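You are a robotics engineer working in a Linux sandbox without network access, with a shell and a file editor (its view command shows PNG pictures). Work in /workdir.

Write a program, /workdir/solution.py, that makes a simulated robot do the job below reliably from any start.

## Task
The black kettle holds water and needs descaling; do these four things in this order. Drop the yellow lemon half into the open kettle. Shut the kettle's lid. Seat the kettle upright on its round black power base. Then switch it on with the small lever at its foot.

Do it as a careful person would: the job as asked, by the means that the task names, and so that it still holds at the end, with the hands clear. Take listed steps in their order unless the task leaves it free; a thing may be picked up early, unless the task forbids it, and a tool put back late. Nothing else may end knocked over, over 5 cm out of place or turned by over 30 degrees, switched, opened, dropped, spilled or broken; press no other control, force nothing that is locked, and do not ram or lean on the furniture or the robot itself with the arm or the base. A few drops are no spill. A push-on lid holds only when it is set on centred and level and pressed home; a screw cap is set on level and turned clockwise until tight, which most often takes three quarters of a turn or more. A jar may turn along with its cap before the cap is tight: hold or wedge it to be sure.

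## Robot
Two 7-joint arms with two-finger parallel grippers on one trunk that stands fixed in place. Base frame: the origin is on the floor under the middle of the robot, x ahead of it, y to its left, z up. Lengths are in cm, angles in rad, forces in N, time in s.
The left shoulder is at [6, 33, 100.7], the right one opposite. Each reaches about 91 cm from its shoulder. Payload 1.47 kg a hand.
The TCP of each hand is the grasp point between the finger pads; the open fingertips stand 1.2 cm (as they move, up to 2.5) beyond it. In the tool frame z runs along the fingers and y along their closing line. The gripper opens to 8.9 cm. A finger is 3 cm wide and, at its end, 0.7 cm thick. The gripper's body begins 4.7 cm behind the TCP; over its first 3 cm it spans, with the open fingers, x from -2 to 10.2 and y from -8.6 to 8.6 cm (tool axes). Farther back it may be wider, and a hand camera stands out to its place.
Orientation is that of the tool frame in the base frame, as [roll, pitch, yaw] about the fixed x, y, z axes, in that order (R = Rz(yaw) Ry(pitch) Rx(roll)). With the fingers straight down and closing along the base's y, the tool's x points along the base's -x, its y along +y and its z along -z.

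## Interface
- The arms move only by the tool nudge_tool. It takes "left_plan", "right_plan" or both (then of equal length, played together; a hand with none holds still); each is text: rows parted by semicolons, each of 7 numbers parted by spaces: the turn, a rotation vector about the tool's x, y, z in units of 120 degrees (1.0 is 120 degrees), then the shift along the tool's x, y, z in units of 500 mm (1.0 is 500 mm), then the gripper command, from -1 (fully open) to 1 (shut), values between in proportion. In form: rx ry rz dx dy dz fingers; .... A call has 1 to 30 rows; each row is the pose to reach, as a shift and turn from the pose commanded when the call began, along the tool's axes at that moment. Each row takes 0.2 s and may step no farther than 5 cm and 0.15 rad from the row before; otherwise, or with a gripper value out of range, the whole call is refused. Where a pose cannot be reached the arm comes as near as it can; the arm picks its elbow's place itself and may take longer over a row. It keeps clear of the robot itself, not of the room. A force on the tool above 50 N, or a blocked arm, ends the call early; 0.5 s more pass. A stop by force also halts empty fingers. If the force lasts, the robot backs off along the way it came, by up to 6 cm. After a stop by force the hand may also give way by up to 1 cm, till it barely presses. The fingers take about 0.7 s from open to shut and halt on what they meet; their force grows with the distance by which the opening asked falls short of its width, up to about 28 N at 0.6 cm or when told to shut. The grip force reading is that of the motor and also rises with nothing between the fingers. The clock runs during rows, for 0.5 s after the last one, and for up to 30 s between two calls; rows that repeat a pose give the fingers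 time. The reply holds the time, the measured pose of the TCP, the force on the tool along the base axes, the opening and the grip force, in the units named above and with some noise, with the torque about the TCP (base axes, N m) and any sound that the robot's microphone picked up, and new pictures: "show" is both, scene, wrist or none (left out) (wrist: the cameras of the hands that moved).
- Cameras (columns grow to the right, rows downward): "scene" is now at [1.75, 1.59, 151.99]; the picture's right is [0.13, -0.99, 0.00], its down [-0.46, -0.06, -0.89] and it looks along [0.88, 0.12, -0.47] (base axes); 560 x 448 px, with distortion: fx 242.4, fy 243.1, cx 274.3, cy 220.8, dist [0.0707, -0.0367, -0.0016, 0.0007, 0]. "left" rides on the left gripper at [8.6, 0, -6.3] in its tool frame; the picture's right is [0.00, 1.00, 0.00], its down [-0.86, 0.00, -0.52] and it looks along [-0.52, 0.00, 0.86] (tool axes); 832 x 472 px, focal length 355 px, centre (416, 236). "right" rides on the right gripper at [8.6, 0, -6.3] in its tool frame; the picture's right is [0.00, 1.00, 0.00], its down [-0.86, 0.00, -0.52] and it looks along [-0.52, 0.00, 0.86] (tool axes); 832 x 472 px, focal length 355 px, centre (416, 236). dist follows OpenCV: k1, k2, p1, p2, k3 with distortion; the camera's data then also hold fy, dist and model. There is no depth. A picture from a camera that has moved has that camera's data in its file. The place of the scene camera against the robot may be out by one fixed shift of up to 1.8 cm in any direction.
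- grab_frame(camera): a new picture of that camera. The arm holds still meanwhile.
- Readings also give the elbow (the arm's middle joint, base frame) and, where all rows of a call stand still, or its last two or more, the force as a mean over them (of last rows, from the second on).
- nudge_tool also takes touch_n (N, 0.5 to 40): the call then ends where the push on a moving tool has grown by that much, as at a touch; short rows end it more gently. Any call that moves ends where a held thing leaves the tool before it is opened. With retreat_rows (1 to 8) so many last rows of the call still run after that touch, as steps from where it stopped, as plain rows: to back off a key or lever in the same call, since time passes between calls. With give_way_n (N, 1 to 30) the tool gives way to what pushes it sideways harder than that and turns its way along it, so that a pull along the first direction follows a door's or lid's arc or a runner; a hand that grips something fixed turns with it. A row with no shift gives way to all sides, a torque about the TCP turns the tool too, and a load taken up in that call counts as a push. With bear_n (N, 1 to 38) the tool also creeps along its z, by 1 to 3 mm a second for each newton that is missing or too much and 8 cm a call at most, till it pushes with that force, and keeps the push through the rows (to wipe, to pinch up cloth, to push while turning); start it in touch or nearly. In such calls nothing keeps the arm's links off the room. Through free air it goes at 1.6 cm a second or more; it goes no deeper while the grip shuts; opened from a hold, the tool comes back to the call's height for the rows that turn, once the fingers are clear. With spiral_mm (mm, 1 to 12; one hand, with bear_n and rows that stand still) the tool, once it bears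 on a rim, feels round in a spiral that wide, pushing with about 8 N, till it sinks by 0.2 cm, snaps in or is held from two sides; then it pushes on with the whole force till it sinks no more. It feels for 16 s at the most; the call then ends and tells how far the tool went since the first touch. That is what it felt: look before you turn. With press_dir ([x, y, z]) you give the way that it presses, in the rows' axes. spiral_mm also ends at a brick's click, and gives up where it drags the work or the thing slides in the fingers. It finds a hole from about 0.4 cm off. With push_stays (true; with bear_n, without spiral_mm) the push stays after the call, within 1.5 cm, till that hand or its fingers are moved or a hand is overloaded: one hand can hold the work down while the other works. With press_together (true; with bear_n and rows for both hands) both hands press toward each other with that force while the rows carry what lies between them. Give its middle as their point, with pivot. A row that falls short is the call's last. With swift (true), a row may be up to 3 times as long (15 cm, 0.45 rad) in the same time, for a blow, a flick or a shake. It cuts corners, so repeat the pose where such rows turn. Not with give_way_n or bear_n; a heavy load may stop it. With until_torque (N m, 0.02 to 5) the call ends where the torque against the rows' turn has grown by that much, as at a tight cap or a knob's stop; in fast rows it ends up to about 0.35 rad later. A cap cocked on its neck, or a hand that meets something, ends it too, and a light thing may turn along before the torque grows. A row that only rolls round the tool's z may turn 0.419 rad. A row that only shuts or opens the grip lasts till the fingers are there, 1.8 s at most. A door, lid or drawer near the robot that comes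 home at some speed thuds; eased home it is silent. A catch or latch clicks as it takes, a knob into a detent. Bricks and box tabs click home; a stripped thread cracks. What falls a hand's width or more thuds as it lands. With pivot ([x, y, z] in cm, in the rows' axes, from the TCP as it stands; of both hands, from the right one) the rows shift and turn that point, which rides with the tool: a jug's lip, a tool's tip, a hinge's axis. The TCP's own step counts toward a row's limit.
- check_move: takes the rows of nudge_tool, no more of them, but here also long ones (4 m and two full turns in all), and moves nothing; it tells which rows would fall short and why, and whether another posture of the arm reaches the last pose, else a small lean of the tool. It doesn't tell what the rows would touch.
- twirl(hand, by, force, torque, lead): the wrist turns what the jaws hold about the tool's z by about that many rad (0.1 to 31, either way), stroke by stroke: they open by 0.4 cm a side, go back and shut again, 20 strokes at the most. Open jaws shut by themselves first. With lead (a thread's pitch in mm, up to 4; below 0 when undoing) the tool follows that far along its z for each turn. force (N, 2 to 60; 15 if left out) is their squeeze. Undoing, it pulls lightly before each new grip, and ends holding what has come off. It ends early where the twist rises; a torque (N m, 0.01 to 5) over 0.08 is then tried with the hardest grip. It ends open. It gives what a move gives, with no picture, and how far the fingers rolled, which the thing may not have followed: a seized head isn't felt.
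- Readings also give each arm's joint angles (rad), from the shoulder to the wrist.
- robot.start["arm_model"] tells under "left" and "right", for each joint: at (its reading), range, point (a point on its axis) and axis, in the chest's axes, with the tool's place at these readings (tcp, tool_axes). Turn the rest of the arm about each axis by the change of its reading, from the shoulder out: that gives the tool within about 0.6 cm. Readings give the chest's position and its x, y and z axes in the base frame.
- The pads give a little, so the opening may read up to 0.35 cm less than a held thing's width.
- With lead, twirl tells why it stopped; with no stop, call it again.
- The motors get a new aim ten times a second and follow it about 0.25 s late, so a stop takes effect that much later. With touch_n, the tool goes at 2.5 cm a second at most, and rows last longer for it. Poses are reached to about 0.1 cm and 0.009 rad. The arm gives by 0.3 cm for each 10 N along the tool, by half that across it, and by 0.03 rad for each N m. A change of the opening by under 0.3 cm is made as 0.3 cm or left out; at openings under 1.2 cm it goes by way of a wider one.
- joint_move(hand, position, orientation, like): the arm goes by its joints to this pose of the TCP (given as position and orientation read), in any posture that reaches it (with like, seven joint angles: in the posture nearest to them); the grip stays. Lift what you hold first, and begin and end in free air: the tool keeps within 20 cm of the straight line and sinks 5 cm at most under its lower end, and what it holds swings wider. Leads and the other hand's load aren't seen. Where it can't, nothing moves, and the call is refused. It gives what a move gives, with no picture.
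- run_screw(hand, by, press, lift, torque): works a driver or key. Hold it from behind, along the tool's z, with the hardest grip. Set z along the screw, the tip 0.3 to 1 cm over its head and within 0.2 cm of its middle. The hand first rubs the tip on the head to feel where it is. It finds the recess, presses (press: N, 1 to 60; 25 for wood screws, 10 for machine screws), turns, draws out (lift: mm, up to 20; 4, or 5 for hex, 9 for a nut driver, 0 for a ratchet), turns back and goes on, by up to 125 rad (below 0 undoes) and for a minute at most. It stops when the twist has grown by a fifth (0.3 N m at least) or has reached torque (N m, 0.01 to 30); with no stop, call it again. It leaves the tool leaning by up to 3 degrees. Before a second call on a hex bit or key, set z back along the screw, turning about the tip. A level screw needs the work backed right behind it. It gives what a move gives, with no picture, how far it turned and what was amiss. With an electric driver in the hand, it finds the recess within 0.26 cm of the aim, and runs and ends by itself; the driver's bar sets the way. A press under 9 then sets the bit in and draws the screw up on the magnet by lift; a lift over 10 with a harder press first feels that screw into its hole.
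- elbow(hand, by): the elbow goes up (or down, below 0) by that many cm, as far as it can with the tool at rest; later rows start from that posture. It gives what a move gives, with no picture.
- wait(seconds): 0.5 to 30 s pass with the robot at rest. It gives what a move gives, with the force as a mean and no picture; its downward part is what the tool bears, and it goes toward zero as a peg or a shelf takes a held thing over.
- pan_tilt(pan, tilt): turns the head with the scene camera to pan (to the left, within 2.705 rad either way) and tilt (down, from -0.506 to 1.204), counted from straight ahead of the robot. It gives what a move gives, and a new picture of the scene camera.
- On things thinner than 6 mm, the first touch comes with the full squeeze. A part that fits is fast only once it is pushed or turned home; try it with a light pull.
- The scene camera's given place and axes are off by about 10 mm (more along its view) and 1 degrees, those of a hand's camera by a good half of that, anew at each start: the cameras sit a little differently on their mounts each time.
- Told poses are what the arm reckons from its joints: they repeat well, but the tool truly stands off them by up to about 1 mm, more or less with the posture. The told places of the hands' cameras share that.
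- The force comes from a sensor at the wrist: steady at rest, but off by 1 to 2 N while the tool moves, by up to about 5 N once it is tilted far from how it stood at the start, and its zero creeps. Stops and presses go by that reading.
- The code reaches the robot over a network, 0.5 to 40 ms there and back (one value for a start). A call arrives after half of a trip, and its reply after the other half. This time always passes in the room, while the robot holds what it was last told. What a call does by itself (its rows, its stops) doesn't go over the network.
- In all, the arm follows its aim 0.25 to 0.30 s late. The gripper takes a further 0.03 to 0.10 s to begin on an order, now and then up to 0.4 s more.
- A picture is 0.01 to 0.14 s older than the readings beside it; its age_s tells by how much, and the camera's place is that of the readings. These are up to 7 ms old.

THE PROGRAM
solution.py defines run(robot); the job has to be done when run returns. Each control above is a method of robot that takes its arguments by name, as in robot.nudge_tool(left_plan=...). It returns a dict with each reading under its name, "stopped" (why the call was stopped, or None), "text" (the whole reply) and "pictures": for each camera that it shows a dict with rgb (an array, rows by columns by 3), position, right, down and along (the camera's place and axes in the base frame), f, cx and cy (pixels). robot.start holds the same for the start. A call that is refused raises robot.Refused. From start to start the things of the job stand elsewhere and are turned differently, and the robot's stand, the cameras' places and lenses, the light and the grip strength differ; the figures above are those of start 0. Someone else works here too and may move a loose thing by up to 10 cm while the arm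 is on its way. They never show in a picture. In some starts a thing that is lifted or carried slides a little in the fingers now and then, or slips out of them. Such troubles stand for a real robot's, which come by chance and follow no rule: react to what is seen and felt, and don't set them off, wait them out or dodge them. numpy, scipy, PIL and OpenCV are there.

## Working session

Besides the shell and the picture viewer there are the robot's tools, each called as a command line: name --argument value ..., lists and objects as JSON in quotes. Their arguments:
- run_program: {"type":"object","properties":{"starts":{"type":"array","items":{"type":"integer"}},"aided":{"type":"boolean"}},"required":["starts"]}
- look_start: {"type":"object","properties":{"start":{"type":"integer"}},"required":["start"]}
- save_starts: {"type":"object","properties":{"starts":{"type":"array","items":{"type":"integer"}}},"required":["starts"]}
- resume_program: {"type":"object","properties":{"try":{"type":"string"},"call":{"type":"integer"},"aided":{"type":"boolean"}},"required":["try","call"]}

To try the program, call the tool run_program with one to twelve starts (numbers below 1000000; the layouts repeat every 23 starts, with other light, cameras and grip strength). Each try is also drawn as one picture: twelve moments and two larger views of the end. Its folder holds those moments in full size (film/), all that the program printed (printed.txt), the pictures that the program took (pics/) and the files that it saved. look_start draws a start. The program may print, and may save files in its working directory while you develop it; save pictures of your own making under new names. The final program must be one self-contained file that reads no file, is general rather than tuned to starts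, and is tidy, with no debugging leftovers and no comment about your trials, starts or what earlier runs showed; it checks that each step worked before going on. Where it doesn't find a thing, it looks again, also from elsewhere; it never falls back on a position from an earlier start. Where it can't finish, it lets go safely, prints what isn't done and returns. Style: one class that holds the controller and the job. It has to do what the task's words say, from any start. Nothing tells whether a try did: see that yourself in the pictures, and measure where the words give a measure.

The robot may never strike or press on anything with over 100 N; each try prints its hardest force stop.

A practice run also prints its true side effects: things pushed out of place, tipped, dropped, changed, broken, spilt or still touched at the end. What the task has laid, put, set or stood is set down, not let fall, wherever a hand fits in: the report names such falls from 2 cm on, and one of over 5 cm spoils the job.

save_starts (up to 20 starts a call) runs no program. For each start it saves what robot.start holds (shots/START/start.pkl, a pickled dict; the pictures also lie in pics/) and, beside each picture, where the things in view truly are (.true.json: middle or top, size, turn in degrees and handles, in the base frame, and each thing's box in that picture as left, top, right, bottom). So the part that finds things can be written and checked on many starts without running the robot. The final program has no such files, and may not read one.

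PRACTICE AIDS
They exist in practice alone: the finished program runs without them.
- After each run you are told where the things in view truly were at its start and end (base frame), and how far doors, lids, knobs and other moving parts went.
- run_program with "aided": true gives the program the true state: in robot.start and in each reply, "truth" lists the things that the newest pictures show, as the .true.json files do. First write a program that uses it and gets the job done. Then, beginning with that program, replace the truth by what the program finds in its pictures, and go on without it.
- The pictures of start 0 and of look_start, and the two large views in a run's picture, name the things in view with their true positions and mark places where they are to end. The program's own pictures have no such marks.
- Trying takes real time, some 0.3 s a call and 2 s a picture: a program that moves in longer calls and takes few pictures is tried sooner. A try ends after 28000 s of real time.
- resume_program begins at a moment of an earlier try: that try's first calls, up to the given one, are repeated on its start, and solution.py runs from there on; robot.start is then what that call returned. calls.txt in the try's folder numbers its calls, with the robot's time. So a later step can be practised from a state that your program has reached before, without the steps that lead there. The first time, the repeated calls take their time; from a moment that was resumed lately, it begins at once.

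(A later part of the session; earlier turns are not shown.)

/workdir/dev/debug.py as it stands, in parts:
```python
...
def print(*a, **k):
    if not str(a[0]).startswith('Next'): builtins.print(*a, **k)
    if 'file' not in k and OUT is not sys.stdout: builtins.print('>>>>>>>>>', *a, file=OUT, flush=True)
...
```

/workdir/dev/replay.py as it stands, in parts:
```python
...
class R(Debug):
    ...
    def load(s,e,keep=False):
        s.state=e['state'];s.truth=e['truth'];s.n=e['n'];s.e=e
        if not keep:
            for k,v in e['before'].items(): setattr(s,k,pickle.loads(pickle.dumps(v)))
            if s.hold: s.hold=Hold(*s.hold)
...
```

View /tmp/m.png

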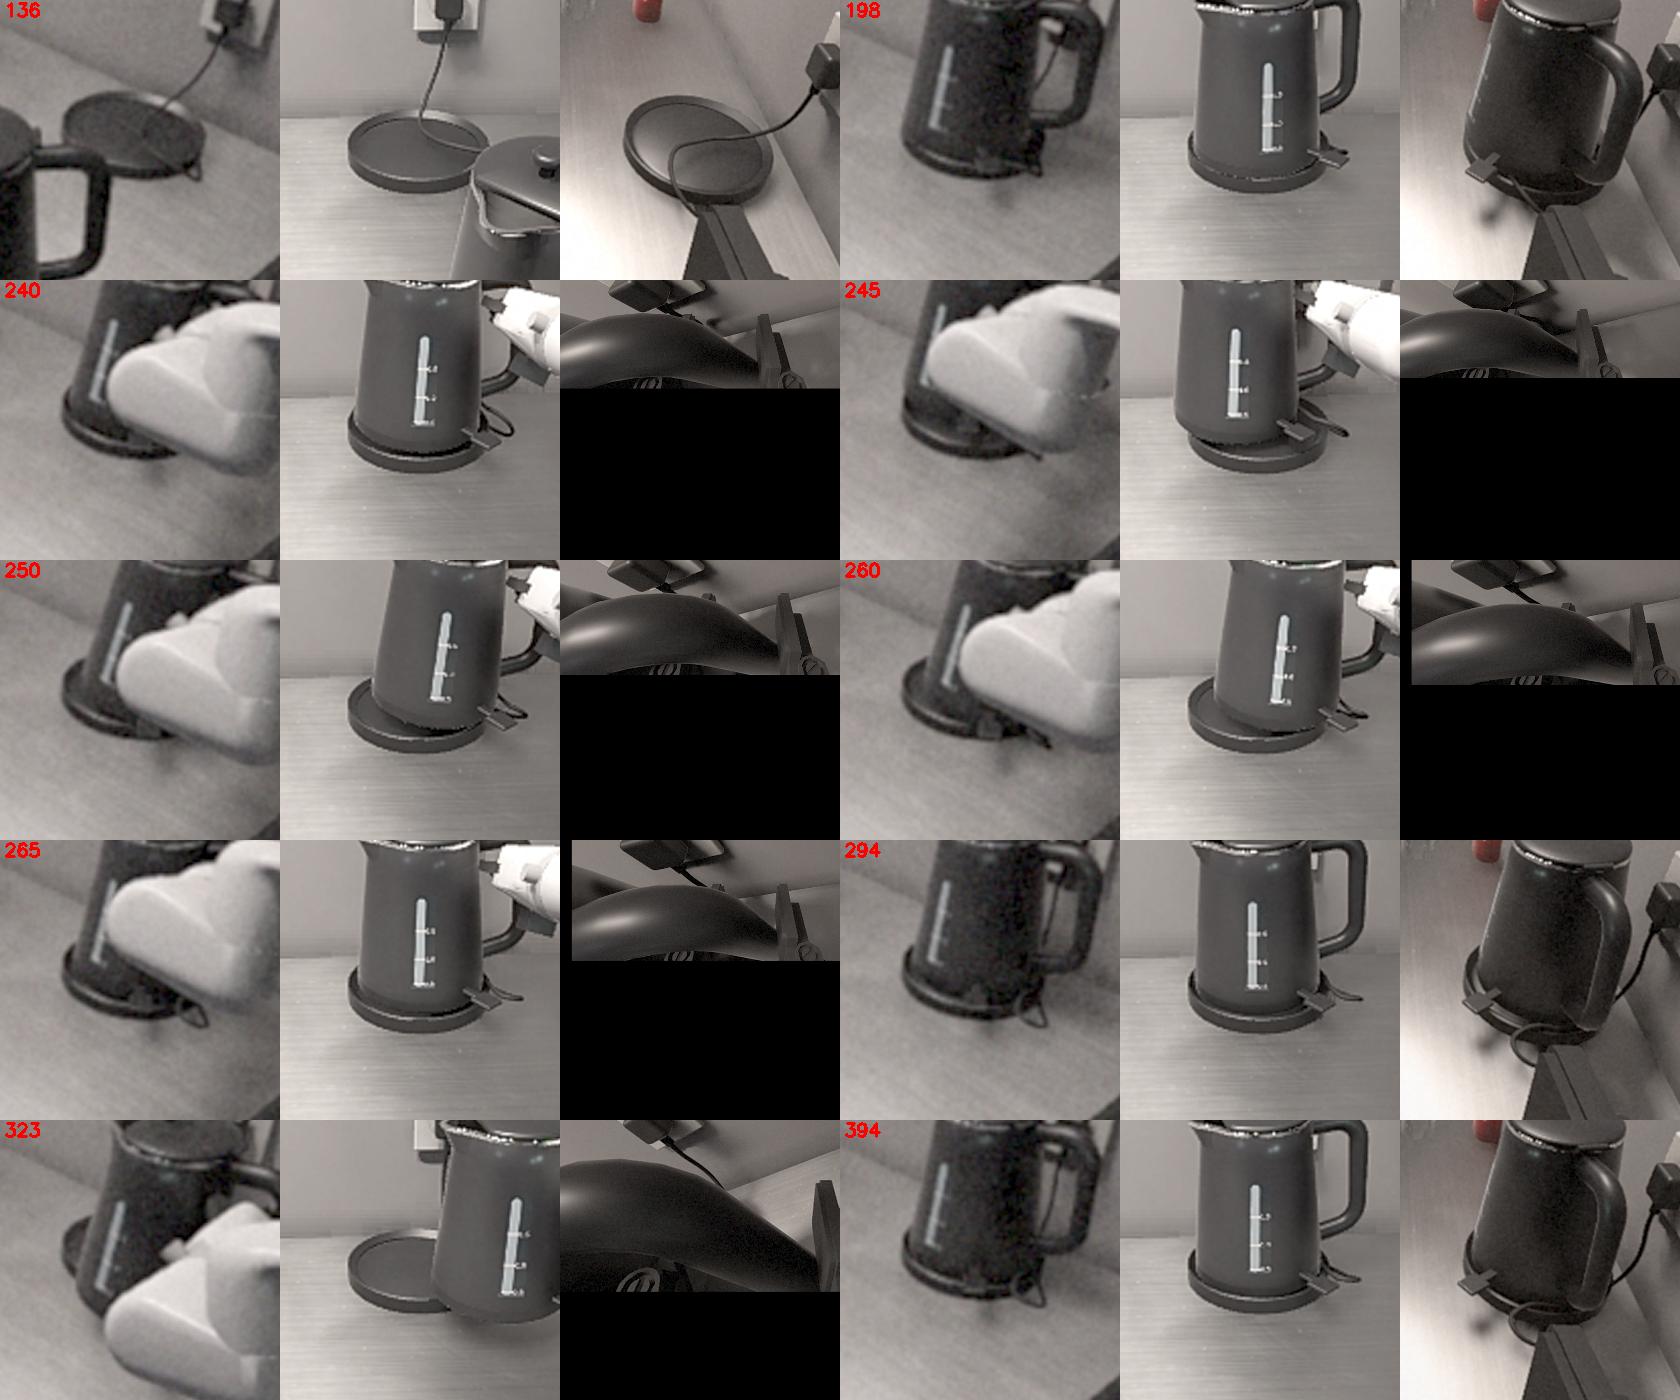

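```bash
cd /workdir; for r in 033 035; do echo == $r; awk '/seat_route/{p=1} p' runs/${r}_start102/trace.txt | grep -v "lid 0\|Next" | cut -c1-110 | head -42; done; python3 - <<'E'
import pickle
for r in ('033','035','051'):
    last=None
    for n,c,k,s in pickle.load(open(f'runs/{r}_start102/calls.pkl','rb')):
        for t in s.get('truth') or []:
            if t['name']=='kettle base':
                v=(t.get('top'),t.get('yaw'))
                if v!=last: print(r,n,c,v); last=v
E
```

```text
== 033
145   175 == approach seat_route(None,) right 1.1 [0.86 0.4  0.36 0.38 0.31 0.52]
156   188 look  K81(0.1 0.0 z0.0 y0 t0.0/0) B78(0.1 0.1)
160   190 look  K80(0.0 0.0 z-0.0 y0 t0.0/0) B80(0.1 0.1)
162   196 grip 0.0 4.79 [-0.4, -1.9, 0.2] [-1.18, -0.02, -0.07]
167   201 look  K79(0.2 0.1 z0.0 y0 t0.9/1) B79(0.0 0.0)
171   209 look  K74(0.4 -0.1 z0.1 y-0 t0.8/1) B72(-0.0 0.0)
171   209 #### fault [ 1.    1.    1.   -0.42 -0.42 -0.42  1.    1.    1.    1.    1.    1.  ]
172   212 STOP stopped in row 4 (right hand): the force on the tool changed by as much as was asked; the  [-0.
175   212 look  K47/65(0.9 -2.3 z-0.9 y3 t8.5/13) BMISS
176   217 STOP stopped in row 6 (right hand): the force on the tool changed by as much as was asked; the  [0.3
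179   217 look  K70(1.2 -1.6 z-1.3 y1 t5.4/7) BMISS
184   221 look  K70(0.8 -0.2 z-0.1 y1 t3.8/2) BMISS
188   223 look  K67(0.4 -0.1 z0.1 y1 t1.9/0) BMISS
192   235 look  K77(0.2 0.2 z0.0 y1 t0.9/1) B80(0.0 0.1)
193   242 STOP stopped in row 30 (right hand): the force on the tool changed by as much as was asked; the [0.1
>>>>>>>>> Setback: stopped in row 4 (right hand): the force on the tool changed by as much as was asked; the c
214   268 look  K83(0.1 0.1 z0.0 y1 t0.0/0) B81(0.2 -0.0)
214   268 == approach seat_route(None,) right 1.1 [0.69 0.42 0.75 0.37 0.48 0.91]
225   284 look  K79(0.1 0.0 z0.0 y1 t0.0/0) B77(0.1 0.1)
229   286 look  K81(0.1 -0.0 z-0.0 y1 t0.0/0) B78(0.1 0.1)
231   292 grip 0.0 4.82 [-0.9, -1.3, -0.4] [-1.19, -0.1, -0.03]
236   296 look  K79(0.2 0.1 z0.0 y0 t1.0/1) B77(0.1 0.0)
240   305 look  K76(0.3 -0.3 z-0.0 y-0 t1.1/0) B75(0.0 -0.0)
244   313 look  K78(0.3 -0.0 z-0.1 y0 t0.7/1) BMISS
246   317 STOP stopped in row 10 (right hand): the force on the tool changed by as much as was asked; the [-0.
267   342 look  K24/56MISS B49/50(0.0 -0.0)
275   354 look  K22/80(2.6 -0.7 z0.7 y-2 t15.3/16) B77(1.5 0.3)
275   354 == approach seat_route(np.float64(-1.3273073188433282),) right 3.2 [0.75 0.33 0.65 0.56 0.56 0.32]
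288   374 look  K79(2.6 -0.9 z0.9 y-2 t15.9/16) B52/20(-0.0 0.0)
292   376 look  K80(2.5 -0.8 z0.9 y-2 t15.5/16) B27/61(-0.0 0.0)
295   382 grip 0.0 4.32 [0.4, 0.0, -5.6] [-1.12, 0.88, -0.14]
300   388 look  K64(0.9 -0.1 z0.2 y-1 t3.9/5) BMISS
304   390 look  K72(0.5 -0.2 z0.1 y-0 t1.6/2) BMISS
308   397 look  K71(0.4 -0.3 z0.1 y0 t1.3/1) BMISS
312   399 look  K75(0.1 -0.1 z0.0 y0 t0.4/1) BMISS
316   402 look  K75(0.2 0.1 z0.0 y-0 t0.9/2) BMISS
320   406 look  K65(0.7 -1.2 z-0.3 y-5 t2.0/4) BMISS
322   410 STOP stopped in row 11 (right hand): the force on the tool changed by as much as was asked; the [-0.
340   433 look  K79(0.2 0.2 z0.0 y-1 t2.8/5) B79(-0.2 -2.6)
340   433 == approach shift_routehandle_hold() right 2.8 [0.71 0.69 0.6  0.57 0.   0.76]
351   447 look  K81(-0.0 0.5 z0.2 y-1 t3.9/5) B77(-0.2 -2.4)
355   449 look  K79(-0.2 0.6 z0.2 y-1 t4.5/5) B69(-0.4 -2.5)
== 035
134   164 == approach seat_route(None,) right 1.5 [0.92 0.26 0.03 0.39 0.97 0.86]
>>>>>>>>> Setback: the right arm finds no way.
138   168 look  K84(0.1 0.0 z0.0 y-0 t0.0/0) B82(0.2 0.0)
138   168 == approach seat_route(None,) right 1.5 [0.94 0.26 0.81 0.39 0.17 0.11]
151   185 look  K83(0.1 -0.0 z0.0 y-0 t0.0/0) B80(0.2 0.1)
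155   188 look  K82(0.1 -0.0 z-0.0 y-0 t0.0/0) B80(0.2 0.1)
157   193 grip 0.0 4.82 [-0.1, -1.0, 0.2] [-1.16, -0.01, -0.03]
162   198 look  K75(0.1 0.1 z-0.0 y0 t0.7/1) B77(0.2 0.1)
167   209 look  K71(0.3 -0.1 z0.1 y0 t0.8/0) B75(0.0 -0.0)
168   210 #### fault [ 1.    1.    1.   -0.49 -0.49 -0.49 -0.49 -0.49  1.    1.    1.    1.  ]
169   212 STOP stopped in row 4 (right hand): the force on the tool changed by as much as was asked; the  [-0.
172   212 look  K31/50MISS B49/74(-0.0 -0.0)
175   212 look  K28/56MISS B74(-0.0 -0.0)
180   224 look  K50/50MISS B75(-0.0 -0.0)
183   224 look  K45/50MISS B73(-0.0 -0.0)
186   224 look  K48/52MISS B74(-0.0 -0.0)
187   241 STOP stopped in row 19 (right hand): the force on the tool changed by as much as was asked; the [-0.
192   244 look  K59/66(1.6 -0.6 z-0.2 y-0 t6.7/11) B42/40MISS
>>>>>>>>> Setback: stopped in row 4 (right hand): the force on the tool changed by as much as was asked; the c
207   268 look  K80(1.9 -0.6 z-0.0 y0 t10.6/11) B73(0.1 -0.1)
207   268 == approach seat_route(np.float64(-1.2017499468510633),) right 3.1 [0.68 0.76 0.43 0.43 0.53 0.24]
219   285 look  K77(1.6 -0.7 z0.1 y-0 t10.4/11) B73(-0.1 -0.0)
223   286 look  K78(1.7 -0.8 z-0.0 y-1 t10.2/11) B73(-0.0 -0.0)
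226   293 grip 0.0 4.57 [-0.7, 0.7, -4.0] [-0.95, 0.5, 0.09]
232   299 look  K64(0.6 0.5 z0.2 y-1 t2.8/4) B78(0.1 -0.1)
237   305 look  K73(0.3 0.1 z0.1 y-1 t1.1/2) BMISS
242   308 look  K75(0.1 -0.0 z0.0 y-0 t0.1/1) BMISS
246   312 look  K73(0.3 -0.2 z-0.0 y-2 t0.4/1) BMISS
250   315 look  K71(0.2 -0.1 z-0.0 y-2 t0.6/1) BMISS
252   319 STOP stopped in row 9 (right hand): the force on the tool changed by as much as was asked; the  [-0.
263   330 look  K71(0.4 0.3 z0.1 y1 t2.9/5) B80(-0.3 -3.5)
279   352 look  K80(0.1 0.8 z0.3 y0 t4.1/5) B79(-0.3 -3.5)
279   352 == approach shift_routehandle_hold() right 2.3 [0.92 0.31 0.1  0.58 0.01 0.79]
290   367 look  K82(0.2 0.7 z0.3 y-0 t4.4/5) B72(-0.4 -3.5)
294   369 look  K79(0.2 0.8 z0.3 y-0 t4.5/5) B66/28(-0.4 -3.5)
296   376 grip 0.0 4.61 [0.3, 1.5, -5.1] [-1.17, 0.67, 0.0]
301   379 look  K76(0.4 0.1 z0.1 y-1 t2.3/3) BMISS
306   390 look  K79(0.1 0.1 z0.0 y0 t1.1/1) B75(-0.1 -0.0)
308   396 STOP stopped in row 13 (right hand): the force on the tool changed by as much as was asked; the [-0.
316   403 look  K81(0.1 -0.0 z-0.0 y0 t0.0/0) B74(-0.1 -0.0)
331   424 look  K84(0.0 0.1 z0.0 y-0 t0.0/0) B76(0.0 -0.1)
331   424 == approach shift_routehandle_hold() right 0.9 [1.   0.88 0.83 0.51 0.59 0.46]
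033 1 joint_move ([90.2, -20.8, 92.7], 60.0)
033 48 nudge_tool (None, 150.0)
033 49 nudge_tool ([90.2, -20.8, 92.7], 60.0)
033 49 nudge_tool (None, 150.0)
033 50 nudge_tool ([90.2, -20.8, 92.7], 60.0)
033 50 nudge_tool (None, 150.0)
033 51 nudge_tool ([90.2, -20.8, 92.7], 60.0)
033 51 nudge_tool (None, 150.0)
033 52 grab_frame ([90.2, -20.8, 92.7], 60.0)
033 52 grab_frame (None, 150.0)
033 53 grab_frame ([90.2, -20.8, 92.7], 60.0)
033 53 grab_frame (None, 150.0)
033 54 grab_frame ([90.2, -20.8, 92.7], 60.0)
033 54 grab_frame (None, 150.0)
033 55 nudge_tool ([90.2, -20.8, 92.7], 60.0)
033 55 nudge_tool (None, 150.0)
033 56 grab_frame ([90.2, -20.8, 92.7], 60.0)
033 56 grab_frame (None, 150.0)
033 57 grab_frame ([90.2, -20.8, 92.7], 60.0)
033 57 grab_frame (None, 150.0)
033 58 grab_frame ([90.2, -20.8, 92.7], 60.0)
033 58 grab_frame (None, 150.0)
033 59 nudge_tool ([90.2, -20.8, 92.7], 60.0)
033 59 nudge_tool (None, 150.0)
033 60 grab_frame ([90.2, -20.8, 92.7], 60.0)
033 60 grab_frame (None, 150.0)
033 61 grab_frame ([90.2, -20.8, 92.7], 60.0)
033 61 grab_frame (None, 150.0)
033 62 grab_frame ([90.2, -20.8, 92.7], 60.0)
033 62 grab_frame (None, 150.0)
033 63 nudge_tool ([90.2, -20.8, 92.7], 60.0)
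033 63 nudge_tool (None, 150.0)
033 64 nudge_tool ([90.2, -20.8, 92.7], 60.0)
033 64 nudge_tool (None, 150.0)
033 65 nudge_tool ([90.2, -20.8, 92.7], 60.0)
033 65 nudge_tool (None, 150.0)
033 66 nudge_tool ([90.2, -20.8, 92.7], 60.0)
033 66 nudge_tool (None, 150.0)
033 67 nudge_tool ([90.2, -20.8, 92.7], 60.0)
033 67 nudge_tool (None, 150.0)
033 68 nudge_tool ([90.2, -20.8, 92.7], 60.0)
033 68 nudge_tool (None, 150.0)
033 69 nudge_tool ([90.2, -20.8, 92.7], 60.0)
033 69 nudge_tool (None, 150.0)
033 70 nudge_tool ([90.2, -20.8, 92.7], 60.0)
033 70 nudge_tool (None, 150.0)
033 71 nudge_tool ([90.2, -20.8, 92.7], 60.0)
033 85 joint_move (None, 150.0)
033 86 grab_frame ([90.2, -20.8, 92.7], 60.0)
033 86 grab_frame (None, 150.0)
033 87 grab_frame ([90.2, -20.8, 92.7], 60.0)
033 87 grab_frame (None, 150.0)
033 88 grab_frame ([90.2, -20.8, 92.7], 60.0)
033 88 grab_frame (None, 150.0)
033 89 nudge_tool ([90.2, -20.8, 92.7], 60.0)
033 89 nudge_tool (None, 150.0)
033 90 grab_frame ([90.2, -20.8, 92.7], 60.0)
033 90 grab_frame (None, 150.0)
033 91 grab_frame ([90.2, -20.8, 92.7], 60.0)
033 91 grab_frame (None, 150.0)
033 92 grab_frame ([90.2, -20.8, 92.7], 60.0)
033 92 grab_frame (None, 150.0)
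033 93 nudge_tool ([90.2, -20.8, 92.7], 60.0)
033 93 nudge_tool (None, 150.0)
033 94 nudge_tool ([90.2, -20.8, 92.7], 60.0)
033 94 nudge_tool (None, 150.0)
033 95 nudge_tool ([90.2, -20.8, 92.7], 60.0)
033 95 nudge_tool (None, 150.0)
033 96 nudge_tool ([90.2, -20.8, 92.7], 60.0)
033 126 joint_move (None, 150.0)
033 127 joint_move ([90.2, -20.8, 92.7], 60.0)
033 132 nudge_tool (None, 150.0)
033 133 grab_frame ([90.2, -20.8, 92.7], 60.0)
033 133 grab_frame (None, 150.0)
033 134 grab_frame ([90.2, -20.8, 92.7], 60.0)
033 134 grab_frame (None, 150.0)
033 135 grab_frame ([90.2, -20.8, 92.7], 60.0)
033 135 grab_frame (None, 150.0)
033 136 nudge_tool ([90.2, -20.8, 92.7], 60.0)
033 138 joint_move (None, 150.0)
033 139 joint_move ([90.2, -20.8, 92.7], 60.0)
033 150 joint_move (None, 150.0)
033 151 joint_move ([90.2, -20.8, 92.7], 60.0)
033 151 joint_move (None, 150.0)
033 152 joint_move ([90.2, -20.8, 92.7], 60.0)
033 157 nudge_tool (None, 150.0)
033 158 grab_frame ([90.2, -20.8, 92.7], 60.0)
033 158 grab_frame (None, 150.0)
033 159 grab_frame ([90.2, -20.8, 92.7], 60.0)
033 159 grab_frame (None, 150.0)
033 160 grab_frame ([90.2, -20.8, 92.7], 60.0)
033 160 grab_frame (None, 150.0)
033 161 nudge_tool ([90.2, -20.8, 92.7], 60.0)
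033 161 nudge_tool (None, 150.0)
033 162 nudge_tool ([90.2, -20.8, 92.7], 60.0)
033 162 nudge_tool (None, 150.0)
033 163 nudge_tool ([90.2, -20.8, 92.7], 60.0)
033 163 nudge_tool (None, 150.0)
033 164 nudge_tool ([90.2, -20.8, 92.7], 60.0)
033 164 nudge_tool (None, 150.0)
033 165 grab_frame ([90.2, -20.8, 92.7], 60.0)
033 165 grab_frame (None, 150.0)
033 166 grab_frame ([90.2, -20.8, 92.7], 60.0)
033 166 grab_frame (None, 150.0)
033 167 grab_frame ([90.2, -20.8, 92.7], 60.0)
033 167 grab_frame (None, 150.0)
033 168 nudge_tool ([90.2, -20.8, 92.7], 60.0)
033 168 nudge_tool (None, 150.0)
033 169 grab_frame ([90.2, -20.8, 92.7], 60.0)
033 169 grab_frame (None, 150.0)
033 170 grab_frame ([90.2, -20.8, 92.7], 60.0)
033 170 grab_frame (None, 150.0)
033 171 grab_frame ([90.2, -20.8, 92.7], 60.0)
033 171 grab_frame (None, 150.0)
033 172 nudge_tool ([90.2, -20.8, 92.7], 60.0)
033 172 nudge_tool (None, 150.0)
033 173 grab_frame ([90.2, -20.8, 92.7], 60.0)
033 173 grab_frame (None, 150.0)
033 174 grab_frame ([90.2, -20.8, 92.7], 60.0)
033 174 grab_frame (None, 150.0)
033 175 grab_frame ([90.2, -20.8, 92.7], 60.0)
033 175 grab_frame (None, 150.0)
033 176 nudge_tool ([90.2, -20.8, 92.7], 60.0)
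033 176 nudge_tool (None, 150.0)
033 177 grab_frame ([90.2, -20.8, 92.7], 60.0)
033 177 grab_frame (None, 150.0)
033 178 grab_frame ([90.2, -20.8, 92.7], 60.0)
033 178 grab_frame (None, 150.0)
033 191 grab_frame ([90.2, -20.8, 92.7], 60.0)
033 191 grab_frame (None, 150.0)
033 192 grab_frame ([90.2, -20.8, 92.7], 60.0)
033 192 grab_frame (None, 150.0)
033 193 nudge_tool ([90.2, -20.8, 92.7], 60.0)
033 193 nudge_tool (None, 150.0)
033 194 nudge_tool ([90.2, -20.8, 92.7], 60.0)
033 194 nudge_tool (None, 150.0)
033 195 nudge_tool ([90.2, -20.8, 92.7], 60.0)
033 195 nudge_tool (None, 150.0)
033 196 nudge_tool ([90.2, -20.8, 92.7], 60.0)
033 196 nudge_tool (None, 150.0)
033 197 nudge_tool ([90.2, -20.8, 92.7], 60.0)
033 197 nudge_tool (None, 150.0)
033 198 nudge_tool ([90.2, -20.8, 92.7], 60.0)
033 198 nudge_tool (None, 150.0)
033 199 nudge_tool ([90.2, -20.8, 92.7], 60.0)
033 199 nudge_tool (None, 150.0)
033 200 nudge_tool ([90.2, -20.8, 92.7], 60.0)
033 200 nudge_tool (None, 150.0)
033 201 nudge_tool ([90.2, -20.8, 92.7], 60.0)
033 202 joint_move (None, 150.0)
033 203 joint_move ([90.2, -20.8, 92.7], 60.0)
033 203 joint_move (None, 150.0)
033 204 joint_move ([90.2, -20.8, 92.7], 60.0)
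033 220 joint_move (None, 150.0)
033 221 joint_move ([90.2, -20.8, 92.7], 60.0)
033 226 nudge_tool (None, 150.0)
033 227 grab_frame ([90.2, -20.8, 92.7], 60.0)
033 227 grab_frame (None, 150.0)
033 228 grab_frame ([90.2, -20.8, 92.7], 60.0)
033 228 grab_frame (None, 150.0)
033 229 grab_frame ([90.2, -20.8, 92.7], 60.0)
033 229 grab_frame (None, 150.0)
033 230 nudge_tool ([90.2, -20.8, 92.7], 60.0)
033 230 nudge_tool (None, 150.0)
033 231 nudge_tool ([90.2, -20.8, 92.7], 60.0)
033 231 nudge_tool (None, 150.0)
033 232 nudge_tool ([90.2, -20.8, 92.7], 60.0)
033 232 nudge_tool (None, 150.0)
033 233 nudge_tool ([90.2, -20.8, 92.7], 60.0)
033 233 nudge_tool (None, 150.0)
033 234 grab_frame ([90.2, -20.8, 92.7], 60.0)
033 234 grab_frame (None, 150.0)
033 235 grab_frame ([90.2, -20.8, 92.7], 60.0)
033 235 grab_frame (None, 150.0)
033 236 grab_frame ([90.2, -20.8, 92.7], 60.0)
033 236 grab_frame (None, 150.0)
033 237 nudge_tool ([90.2, -20.8, 92.7], 60.0)
033 237 nudge_tool (None, 150.0)
033 238 grab_frame ([90.2, -20.8, 92.7], 60.0)
033 238 grab_frame (None, 150.0)
033 239 grab_frame ([90.2, -20.8, 92.7], 60.0)
033 239 grab_frame (None, 150.0)
033 240 grab_frame ([90.2, -20.8, 92.7], 60.0)
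033 240 grab_frame (None, 150.0)
033 241 nudge_tool ([90.2, -20.8, 92.7], 60.0)
033 241 nudge_tool (None, 150.0)
033 242 grab_frame ([90.2, -20.8, 92.7], 60.0)
033 242 grab_frame (None, 150.0)
033 243 grab_frame ([90.2, -20.8, 92.7], 60.0)
033 243 grab_frame (None, 150.0)
033 256 joint_move (None, 154.0)
033 287 grab_frame ([91.7, -20.5, 92.7], 64.0)
033 287 grab_frame (None, 154.0)
033 288 grab_frame ([91.7, -20.5, 92.7], 64.0)
033 288 grab_frame (None, 154.0)
033 289 nudge_tool ([91.7, -20.5, 92.7], 64.0)
033 289 nudge_tool (None, 154.0)
033 290 grab_frame ([91.7, -20.5, 92.7], 64.0)
033 290 grab_frame (None, 154.0)
033 291 grab_frame ([91.7, -20.5, 92.7], 64.0)
033 291 grab_frame (None, 154.0)
033 292 grab_frame ([91.7, -20.5, 92.7], 64.0)
033 292 grab_frame (None, 154.0)
033 293 nudge_tool ([91.7, -20.5, 92.7], 64.0)
033 293 nudge_tool (None, 154.0)
033 294 nudge_tool ([91.7, -20.5, 92.7], 64.0)
033 294 nudge_tool (None, 154.0)
033 295 nudge_tool ([91.7, -20.5, 92.7], 64.0)
033 295 nudge_tool (None, 154.0)
033 296 nudge_tool ([91.7, -20.5, 92.7], 64.0)
033 296 nudge_tool (None, 154.0)
033 297 nudge_tool ([91.7, -20.5, 92.7], 64.0)
033 297 nudge_tool (None, 154.0)
033 298 grab_frame ([91.7, -20.5, 92.7], 64.0)
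033 298 grab_frame (None, 154.0)
033 308 grab_frame ([91.7, -20.5, 92.7], 64.0)
033 308 grab_frame (None, 154.0)
033 309 nudge_tool ([91.7, -20.5, 92.7], 64.0)
033 309 nudge_tool (None, 154.0)
033 310 grab_frame ([91.7, -20.5, 92.7], 64.0)
033 310 grab_frame (None, 154.0)
033 311 grab_frame ([91.7, -20.5, 92.7], 64.0)
033 311 grab_frame (None, 154.0)
033 312 grab_frame ([91.7, -20.5, 92.7], 64.0)
033 312 grab_frame (None, 154.0)
033 313 nudge_tool ([91.7, -20.5, 92.7], 64.0)
033 313 nudge_tool (None, 154.0)
033 314 grab_frame ([91.7, -20.5, 92.7], 64.0)
033 314 grab_frame (None, 154.0)
033 315 grab_frame ([91.7, -20.5, 92.7], 64.0)
033 315 grab_frame (None, 154.0)
033 317 nudge_tool (None, 171.0)
033 370 grab_frame ([91.3, -23.2, 92.7], 81.0)
033 370 grab_frame (None, 171.0)
< truncated lines 321-1392 >
...rame ([90.1, -24.4, 92.7], 85.0)
051 311 grab_frame (None, 175.0)
051 312 grab_frame ([90.1, -24.4, 92.7], 85.0)
051 312 grab_frame (None, 175.0)
051 313 grab_frame ([90.1, -24.4, 92.7], 85.0)
051 313 grab_frame (None, 175.0)
051 314 nudge_tool ([90.1, -24.4, 92.7], 85.0)
051 314 nudge_tool (None, 175.0)
051 315 nudge_tool ([90.1, -24.4, 92.7], 85.0)
051 315 nudge_tool (None, 175.0)
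051 316 nudge_tool ([90.1, -24.4, 92.7], 85.0)
051 316 nudge_tool (None, 175.0)
051 317 nudge_tool ([90.1, -24.4, 92.7], 85.0)
051 317 nudge_tool (None, 175.0)
051 318 joint_move ([90.1, -24.4, 92.7], 85.0)
051 318 joint_move (None, 175.0)
051 319 joint_move ([90.1, -24.4, 92.7], 85.0)
051 319 joint_move (None, 175.0)
051 320 joint_move ([90.1, -24.4, 92.7], 85.0)
051 320 joint_move (None, 175.0)
051 321 joint_move ([90.1, -24.4, 92.7], 85.0)
051 333 joint_move (None, 175.0)
051 334 joint_move ([90.1, -24.4, 92.7], 85.0)
051 334 joint_move (None, 175.0)
051 335 joint_move ([90.1, -24.4, 92.7], 85.0)
051 335 joint_move (None, 175.0)
051 336 joint_move ([90.1, -24.4, 92.7], 85.0)
051 336 joint_move (None, 175.0)
051 337 grab_frame ([90.1, -24.4, 92.7], 85.0)
051 337 grab_frame (None, 175.0)
051 338 grab_frame ([90.1, -24.4, 92.7], 85.0)
051 338 grab_frame (None, 175.0)
051 339 grab_frame ([90.1, -24.4, 92.7], 85.0)
051 339 grab_frame (None, 175.0)
051 340 nudge_tool ([90.1, -24.4, 92.7], 85.0)
051 340 nudge_tool (None, 175.0)
051 341 grab_frame ([90.1, -24.4, 92.7], 85.0)
051 341 grab_frame (None, 175.0)
051 342 grab_frame ([90.1, -24.4, 92.7], 85.0)
051 342 grab_frame (None, 175.0)
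051 343 grab_frame ([90.1, -24.4, 92.7], 85.0)
051 343 grab_frame (None, 175.0)
051 344 nudge_tool ([90.1, -24.4, 92.7], 85.0)
051 344 nudge_tool (None, 175.0)
051 345 nudge_tool ([90.1, -24.4, 92.7], 85.0)
051 345 nudge_tool (None, 175.0)
051 346 nudge_tool ([90.1, -24.4, 92.7], 85.0)
051 346 nudge_tool (None, 175.0)
051 347 nudge_tool ([90.1, -24.4, 92.7], 85.0)
051 347 nudge_tool (None, 175.0)
051 348 nudge_tool ([90.1, -24.4, 92.7], 85.0)
051 348 nudge_tool (None, 175.0)
051 349 grab_frame ([90.1, -24.4, 92.7], 85.0)
051 349 grab_frame (None, 175.0)
051 350 grab_frame ([90.1, -24.4, 92.7], 85.0)
051 350 grab_frame (None, 175.0)
051 351 grab_frame ([90.1, -24.4, 92.7], 85.0)
051 351 grab_frame (None, 175.0)
051 352 nudge_tool ([90.1, -24.4, 92.7], 85.0)
051 352 nudge_tool (None, 175.0)
051 353 grab_frame ([90.1, -24.4, 92.7], 85.0)
051 353 grab_frame (None, 175.0)
051 354 grab_frame ([90.1, -24.4, 92.7], 85.0)
051 354 grab_frame (None, 175.0)
051 355 grab_frame ([90.1, -24.4, 92.7], 85.0)
051 355 grab_frame (None, 175.0)
051 356 nudge_tool ([90.1, -24.4, 92.7], 85.0)
051 356 nudge_tool (None, 175.0)
051 357 nudge_tool ([90.1, -24.4, 92.7], 85.0)
051 357 nudge_tool (None, 175.0)
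051 358 nudge_tool ([90.1, -24.4, 92.7], 85.0)
051 358 nudge_tool (None, 175.0)
051 359 nudge_tool ([90.1, -24.4, 92.7], 85.0)
051 359 nudge_tool (None, 175.0)
051 360 nudge_tool ([90.1, -24.4, 92.7], 85.0)
051 360 nudge_tool (None, 175.0)
051 361 grab_frame ([90.1, -24.4, 92.7], 85.0)
051 361 grab_frame (None, 175.0)
051 362 grab_frame ([90.1, -24.4, 92.7], 85.0)
051 362 grab_frame (None, 175.0)
051 363 grab_frame ([90.1, -24.4, 92.7], 85.0)
051 363 grab_frame (None, 175.0)
051 364 nudge_tool ([90.1, -24.4, 92.7], 85.0)
051 364 nudge_tool (None, 175.0)
051 365 nudge_tool ([90.1, -24.4, 92.7], 85.0)
051 365 nudge_tool (None, 175.0)
051 366 nudge_tool ([90.1, -24.4, 92.7], 85.0)
051 366 nudge_tool (None, 175.0)
051 367 nudge_tool ([90.1, -24.4, 92.7], 85.0)
051 367 nudge_tool (None, 175.0)
051 368 joint_move ([90.1, -24.4, 92.7], 85.0)
051 368 joint_move (None, 175.0)
051 369 joint_move ([90.1, -24.4, 92.7], 85.0)
051 369 joint_move (None, 175.0)
051 370 joint_move ([90.1, -24.4, 92.7], 85.0)
051 370 joint_move (None, 175.0)
051 371 joint_move ([90.1, -24.4, 92.7], 85.0)
051 380 joint_move (None, 175.0)
051 381 joint_move ([90.1, -24.4, 92.7], 85.0)
051 381 joint_move (None, 175.0)
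051 382 joint_move ([90.1, -24.4, 92.7], 85.0)
051 382 joint_move (None, 175.0)
051 383 joint_move ([90.1, -24.4, 92.7], 85.0)
051 383 joint_move (None, 175.0)
051 384 grab_frame ([90.1, -24.4, 92.7], 85.0)
051 384 grab_frame (None, 175.0)
051 385 grab_frame ([90.1, -24.4, 92.7], 85.0)
051 385 grab_frame (None, 175.0)
051 386 grab_frame ([90.1, -24.4, 92.7], 85.0)
051 386 grab_frame (None, 175.0)
051 387 nudge_tool ([90.1, -24.4, 92.7], 85.0)
051 387 nudge_tool (None, 175.0)
051 388 grab_frame ([90.1, -24.4, 92.7], 85.0)
051 388 grab_frame (None, 175.0)
051 389 grab_frame ([90.1, -24.4, 92.7], 85.0)
051 389 grab_frame (None, 175.0)
051 390 grab_frame ([90.1, -24.4, 92.7], 85.0)
051 390 grab_frame (None, 175.0)
051 391 nudge_tool ([90.1, -24.4, 92.7], 85.0)
051 391 nudge_tool (None, 175.0)
051 392 nudge_tool ([90.1, -24.4, 92.7], 85.0)
051 392 nudge_tool (None, 175.0)
051 393 nudge_tool ([90.1, -24.4, 92.7], 85.0)
051 393 nudge_tool (None, 175.0)
051 394 nudge_tool ([90.1, -24.4, 92.7], 85.0)
051 394 nudge_tool (None, 175.0)
051 395 nudge_tool ([90.1, -24.4, 92.7], 85.0)
051 395 nudge_tool (None, 175.0)
051 396 grab_frame ([90.1, -24.4, 92.7], 85.0)
051 396 grab_frame (None, 175.0)
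051 397 grab_frame ([90.1, -24.4, 92.7], 85.0)
051 397 grab_frame (None, 175.0)
051 398 grab_frame ([90.1, -24.4, 92.7], 85.0)
051 398 grab_frame (None, 175.0)
051 399 nudge_tool ([90.1, -24.4, 92.7], 85.0)
051 399 nudge_tool (None, 175.0)
051 400 nudge_tool ([90.1, -24.4, 92.7], 85.0)
051 400 nudge_tool (None, 175.0)
051 401 grab_frame ([90.1, -24.4, 92.7], 85.0)
051 401 grab_frame (None, 175.0)
051 402 grab_frame ([90.1, -24.4, 92.7], 85.0)
051 402 grab_frame (None, 175.0)
051 403 grab_frame ([90.1, -24.4, 92.7], 85.0)
051 403 grab_frame (None, 175.0)
051 404 nudge_tool ([90.1, -24.4, 92.7], 85.0)
051 404 nudge_tool (None, 175.0)
051 405 nudge_tool ([90.1, -24.4, 92.7], 85.0)
051 405 nudge_tool (None, 175.0)
051 406 nudge_tool ([90.1, -24.4, 92.7], 85.0)
051 406 nudge_tool (None, 175.0)
051 407 nudge_tool ([90.1, -24.4, 92.7], 85.0)
051 407 nudge_tool (None, 175.0)
051 408 nudge_tool ([90.1, -24.4, 92.7], 85.0)
051 408 nudge_tool (None, 175.0)
051 409 grab_frame ([90.1, -24.4, 92.7], 85.0)
051 409 grab_frame (None, 175.0)
051 410 grab_frame ([90.1, -24.4, 92.7], 85.0)
051 410 grab_frame (None, 175.0)
051 411 grab_frame ([90.1, -24.4, 92.7], 85.0)
051 411 grab_frame (None, 175.0)
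051 412 nudge_tool ([90.1, -24.4, 92.7], 85.0)
051 412 nudge_tool (None, 175.0)
051 413 nudge_tool ([90.1, -24.4, 92.7], 85.0)
051 413 nudge_tool (None, 175.0)
051 414 nudge_tool ([90.1, -24.4, 92.7], 85.0)
051 414 nudge_tool (None, 175.0)
051 415 nudge_tool ([90.1, -24.4, 92.7], 85.0)
051 415 nudge_tool (None, 175.0)
051 416 joint_move ([90.1, -24.4, 92.7], 85.0)
051 416 joint_move (None, 175.0)
051 417 joint_move ([90.1, -24.4, 92.7], 85.0)
051 417 joint_move (None, 175.0)
051 418 joint_move ([90.1, -24.4, 92.7], 85.0)
051 429 joint_move (None, 175.0)
051 430 joint_move ([90.1, -24.4, 92.7], 85.0)
051 430 joint_move (None, 175.0)
051 431 grab_frame ([90.1, -24.4, 92.7], 85.0)
051 431 grab_frame (None, 175.0)
051 432 grab_frame ([90.1, -24.4, 92.7], 85.0)
051 432 grab_frame (None, 175.0)
051 433 grab_frame ([90.1, -24.4, 92.7], 85.0)
051 433 grab_frame (None, 175.0)
051 434 nudge_tool ([90.1, -24.4, 92.7], 85.0)
051 434 nudge_tool (None, 175.0)
051 435 grab_frame ([90.1, -24.4, 92.7], 85.0)
051 435 grab_frame (None, 175.0)
051 436 grab_frame ([90.1, -24.4, 92.7], 85.0)
051 436 grab_frame (None, 175.0)
051 437 grab_frame ([90.1, -24.4, 92.7], 85.0)
051 437 grab_frame (None, 175.0)
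051 438 nudge_tool ([90.1, -24.4, 92.7], 85.0)
051 438 nudge_tool (None, 175.0)
051 439 nudge_tool ([90.1, -24.4, 92.7], 85.0)
051 439 nudge_tool (None, 175.0)
051 440 nudge_tool ([90.1, -24.4, 92.7], 85.0)
051 440 nudge_tool (None, 175.0)
051 441 nudge_tool ([90.1, -24.4, 92.7], 85.0)
051 441 nudge_tool (None, 175.0)
051 442 nudge_tool ([90.1, -24.4, 92.7], 85.0)
051 442 nudge_tool (None, 175.0)
051 443 grab_frame ([90.1, -24.4, 92.7], 85.0)
051 443 grab_frame (None, 175.0)
051 444 grab_frame ([90.1, -24.4, 92.7], 85.0)
051 444 grab_frame (None, 175.0)
051 445 grab_frame ([90.1, -24.4, 92.7], 85.0)
051 445 grab_frame (None, 175.0)
051 446 nudge_tool ([90.1, -24.4, 92.7], 85.0)
051 446 nudge_tool (None, 175.0)
051 447 nudge_tool ([90.1, -24.4, 92.7], 85.0)
051 447 nudge_tool (None, 175.0)
051 448 grab_frame ([90.1, -24.4, 92.7], 85.0)
051 448 grab_frame (None, 175.0)
051 449 grab_frame ([90.1, -24.4, 92.7], 85.0)
051 449 grab_frame (None, 175.0)
051 450 grab_frame ([90.1, -24.4, 92.7], 85.0)
051 450 grab_frame (None, 175.0)
051 451 nudge_tool ([90.1, -24.4, 92.7], 85.0)
051 451 nudge_tool (None, 175.0)
051 452 nudge_tool ([90.1, -24.4, 92.7], 85.0)
051 452 nudge_tool (None, 175.0)
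051 453 nudge_tool ([90.1, -24.4, 92.7], 85.0)
051 453 nudge_tool (None, 175.0)
051 454 nudge_tool ([90.1, -24.4, 92.7], 85.0)
051 454 nudge_tool (None, 175.0)
051 455 nudge_tool ([90.1, -24.4, 92.7], 85.0)
051 455 nudge_tool (None, 175.0)
051 456 grab_frame ([90.1, -24.4, 92.7], 85.0)
051 456 grab_frame (None, 175.0)
051 457 grab_frame ([90.1, -24.4, 92.7], 85.0)
051 457 grab_frame (None, 175.0)
051 458 grab_frame ([90.1, -24.4, 92.7], 85.0)
051 458 grab_frame (None, 175.0)
051 459 nudge_tool ([90.1, -24.4, 92.7], 85.0)
051 459 nudge_tool (None, 175.0)
051 460 nudge_tool ([90.1, -24.4, 92.7], 85.0)
051 460 nudge_tool (None, 175.0)
051 461 nudge_tool ([90.1, -24.4, 92.7], 85.0)
051 461 nudge_tool (None, 175.0)
051 462 nudge_tool ([90.1, -24.4, 92.7], 85.0)
051 463 joint_move (None, 175.0)
051 464 joint_move ([90.1, -24.4, 92.7], 85.0)
051 464 joint_move (None, 175.0)
051 465 joint_move ([90.1, -24.4, 92.7], 85.0)
051 474 joint_move (None, 175.0)
051 475 joint_move ([90.1, -24.4, 92.7], 85.0)
051 475 joint_move (None, 175.0)
051 476 joint_move ([90.1, -24.4, 92.7], 85.0)
051 476 joint_move (None, 175.0)
051 477 joint_move ([90.1, -24.4, 92.7], 85.0)
051 481 nudge_tool (None, 175.0)
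051 482 grab_frame ([90.1, -24.4, 92.7], 85.0)
051 482 grab_frame (None, 175.0)
051 483 grab_frame ([90.1, -24.4, 92.7], 85.0)
051 483 grab_frame (None, 175.0)
051 484 grab_frame ([90.1, -24.4, 92.7], 85.0)
051 484 grab_frame (None, 175.0)
051 485 nudge_tool ([90.1, -24.4, 92.7], 85.0)
051 485 nudge_tool (None, 175.0)
051 486 nudge_tool ([90.1, -24.4, 92.7], 85.0)
051 486 nudge_tool (None, 175.0)
051 487 nudge_tool ([90.1, -24.4, 92.7], 85.0)
051 487 nudge_tool (None, 175.0)
051 488 nudge_tool ([90.1, -24.4, 92.7], 85.0)
051 488 nudge_tool (None, 175.0)
051 489 nudge_tool ([90.1, -24.4, 92.7], 85.0)
051 489 nudge_tool (None, 175.0)
051 490 grab_frame ([90.1, -24.4, 92.7], 85.0)
051 490 grab_frame (None, 175.0)
051 491 grab_frame ([90.1, -24.4, 92.7], 85.0)
051 491 grab_frame (None, 175.0)
051 492 grab_frame ([90.1, -24.4, 92.7], 85.0)
051 492 grab_frame (None, 175.0)
051 493 nudge_tool ([90.1, -24.4, 92.7], 85.0)
051 493 nudge_tool (None, 175.0)
051 494 nudge_tool ([90.1, -24.4, 92.7], 85.0)
051 494 nudge_tool (None, 175.0)
051 495 grab_frame ([90.1, -24.4, 92.7], 85.0)
051 495 grab_frame (None, 175.0)
051 496 grab_frame ([90.1, -24.4, 92.7], 85.0)
051 496 grab_frame (None, 175.0)
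051 497 grab_frame ([90.1, -24.4, 92.7], 85.0)
051 497 grab_frame (None, 175.0)
051 498 nudge_tool ([90.1, -24.4, 92.7], 85.0)
051 498 nudge_tool (None, 175.0)
051 499 nudge_tool ([90.1, -24.4, 92.7], 85.0)
051 499 nudge_tool (None, 175.0)
051 500 nudge_tool ([90.1, -24.4, 92.7], 85.0)
051 500 nudge_tool (None, 175.0)
051 501 nudge_tool ([90.1, -24.4, 92.7], 85.0)
051 501 nudge_tool (None, 175.0)
051 502 nudge_tool ([90.1, -24.4, 92.7], 85.0)
051 502 nudge_tool (None, 175.0)
051 503 grab_frame ([90.1, -24.4, 92.7], 85.0)
051 503 grab_frame (None, 175.0)
051 504 grab_frame ([90.1, -24.4, 92.7], 85.0)
051 504 grab_frame (None, 175.0)
051 505 grab_frame ([90.1, -24.4, 92.7], 85.0)
051 505 grab_frame (None, 175.0)
051 506 nudge_tool ([90.1, -24.4, 92.7], 85.0)
051 506 nudge_tool (None, 175.0)
051 507 nudge_tool ([90.1, -24.4, 92.7], 85.0)
051 507 nudge_tool (None, 175.0)
051 508 nudge_tool ([90.1, -24.4, 92.7], 85.0)
051 508 nudge_tool (None, 175.0)
051 509 nudge_tool ([90.1, -24.4, 92.7], 85.0)
051 510 joint_move (None, 175.0)
051 511 joint_move ([90.1, -24.4, 92.7], 85.0)
051 511 joint_move (None, 175.0)
051 512 joint_move ([90.1, -24.4, 92.7], 85.0)
051 522 joint_move (None, 175.0)
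051 523 joint_move ([90.1, -24.4, 92.7], 85.0)
051 523 joint_move (None, 175.0)
051 524 joint_move ([90.1, -24.4, 92.7], 85.0)
051 524 joint_move (None, 175.0)
051 525 joint_move ([90.1, -24.4, 92.7], 85.0)
051 529 nudge_tool (None, 175.0)
051 530 grab_frame ([90.1, -24.4, 92.7], 85.0)
051 530 grab_frame (None, 175.0)
051 531 grab_frame ([90.1, -24.4, 92.7], 85.0)
051 531 grab_frame (None, 175.0)
051 532 grab_frame ([90.1, -24.4, 92.7], 85.0)
051 532 grab_frame (None, 175.0)
051 533 nudge_tool ([90.1, -24.4, 92.7], 85.0)
051 533 nudge_tool (None, 175.0)
051 534 nudge_tool ([90.1, -24.4, 92.7], 85.0)
051 534 nudge_tool (None, 175.0)
051 535 nudge_tool ([90.1, -24.4, 92.7], 85.0)
051 535 nudge_tool (None, 175.0)
051 536 nudge_tool ([90.1, -24.4, 92.7], 85.0)
051 536 nudge_tool (None, 175.0)
051 537 nudge_tool ([90.1, -24.4, 92.7], 85.0)
051 537 nudge_tool (None, 175.0)
051 538 grab_frame ([90.1, -24.4, 92.7], 85.0)
051 538 grab_frame (None, 175.0)
051 539 grab_frame ([90.1, -24.4, 92.7], 85.0)
051 539 grab_frame (None, 175.0)
051 540 grab_frame ([90.1, -24.4, 92.7], 85.0)
051 540 grab_frame (None, 175.0)
051 541 nudge_tool ([90.1, -24.4, 92.7], 85.0)
051 541 nudge_tool (None, 175.0)
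051 542 nudge_tool ([90.1, -24.4, 92.7], 85.0)
051 542 nudge_tool (None, 175.0)
051 543 grab_frame ([90.1, -24.4, 92.7], 85.0)
051 543 grab_frame (None, 175.0)
051 544 grab_frame ([90.1, -24.4, 92.7], 85.0)
051 544 grab_frame (None, 175.0)
051 545 grab_frame ([90.1, -24.4, 92.7], 85.0)
051 545 grab_frame (None, 175.0)
051 546 nudge_tool ([90.1, -24.4, 92.7], 85.0)
051 546 nudge_tool (None, 175.0)
051 547 nudge_tool ([90.1, -24.4, 92.7], 85.0)
051 547 nudge_tool (None, 175.0)
051 548 nudge_tool ([90.1, -24.4, 92.7], 85.0)
051 548 nudge_tool (None, 175.0)
051 549 nudge_tool ([90.1, -24.4, 92.7], 85.0)
051 549 nudge_tool (None, 175.0)
051 550 nudge_tool ([90.1, -24.4, 92.7], 85.0)
051 550 nudge_tool (None, 175.0)
051 551 grab_frame ([90.1, -24.4, 92.7], 85.0)
051 551 grab_frame (None, 175.0)
051 552 grab_frame ([90.1, -24.4, 92.7], 85.0)
051 552 grab_frame (None, 175.0)
051 553 grab_frame ([90.1, -24.4, 92.7], 85.0)
051 553 grab_frame (None, 175.0)
051 554 nudge_tool ([90.1, -24.4, 92.7], 85.0)
051 554 nudge_tool (None, 175.0)
051 555 nudge_tool ([90.1, -24.4, 92.7], 85.0)
051 555 nudge_tool (None, 175.0)
051 556 nudge_tool ([90.1, -24.4, 92.7], 85.0)
051 556 nudge_tool (None, 175.0)
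051 557 nudge_tool ([90.1, -24.4, 92.7], 85.0)
051 558 joint_move (None, 175.0)
051 559 joint_move ([90.1, -24.4, 92.7], 85.0)
051 559 joint_move (None, 175.0)
051 560 joint_move ([90.1, -24.4, 92.7], 85.0)
```

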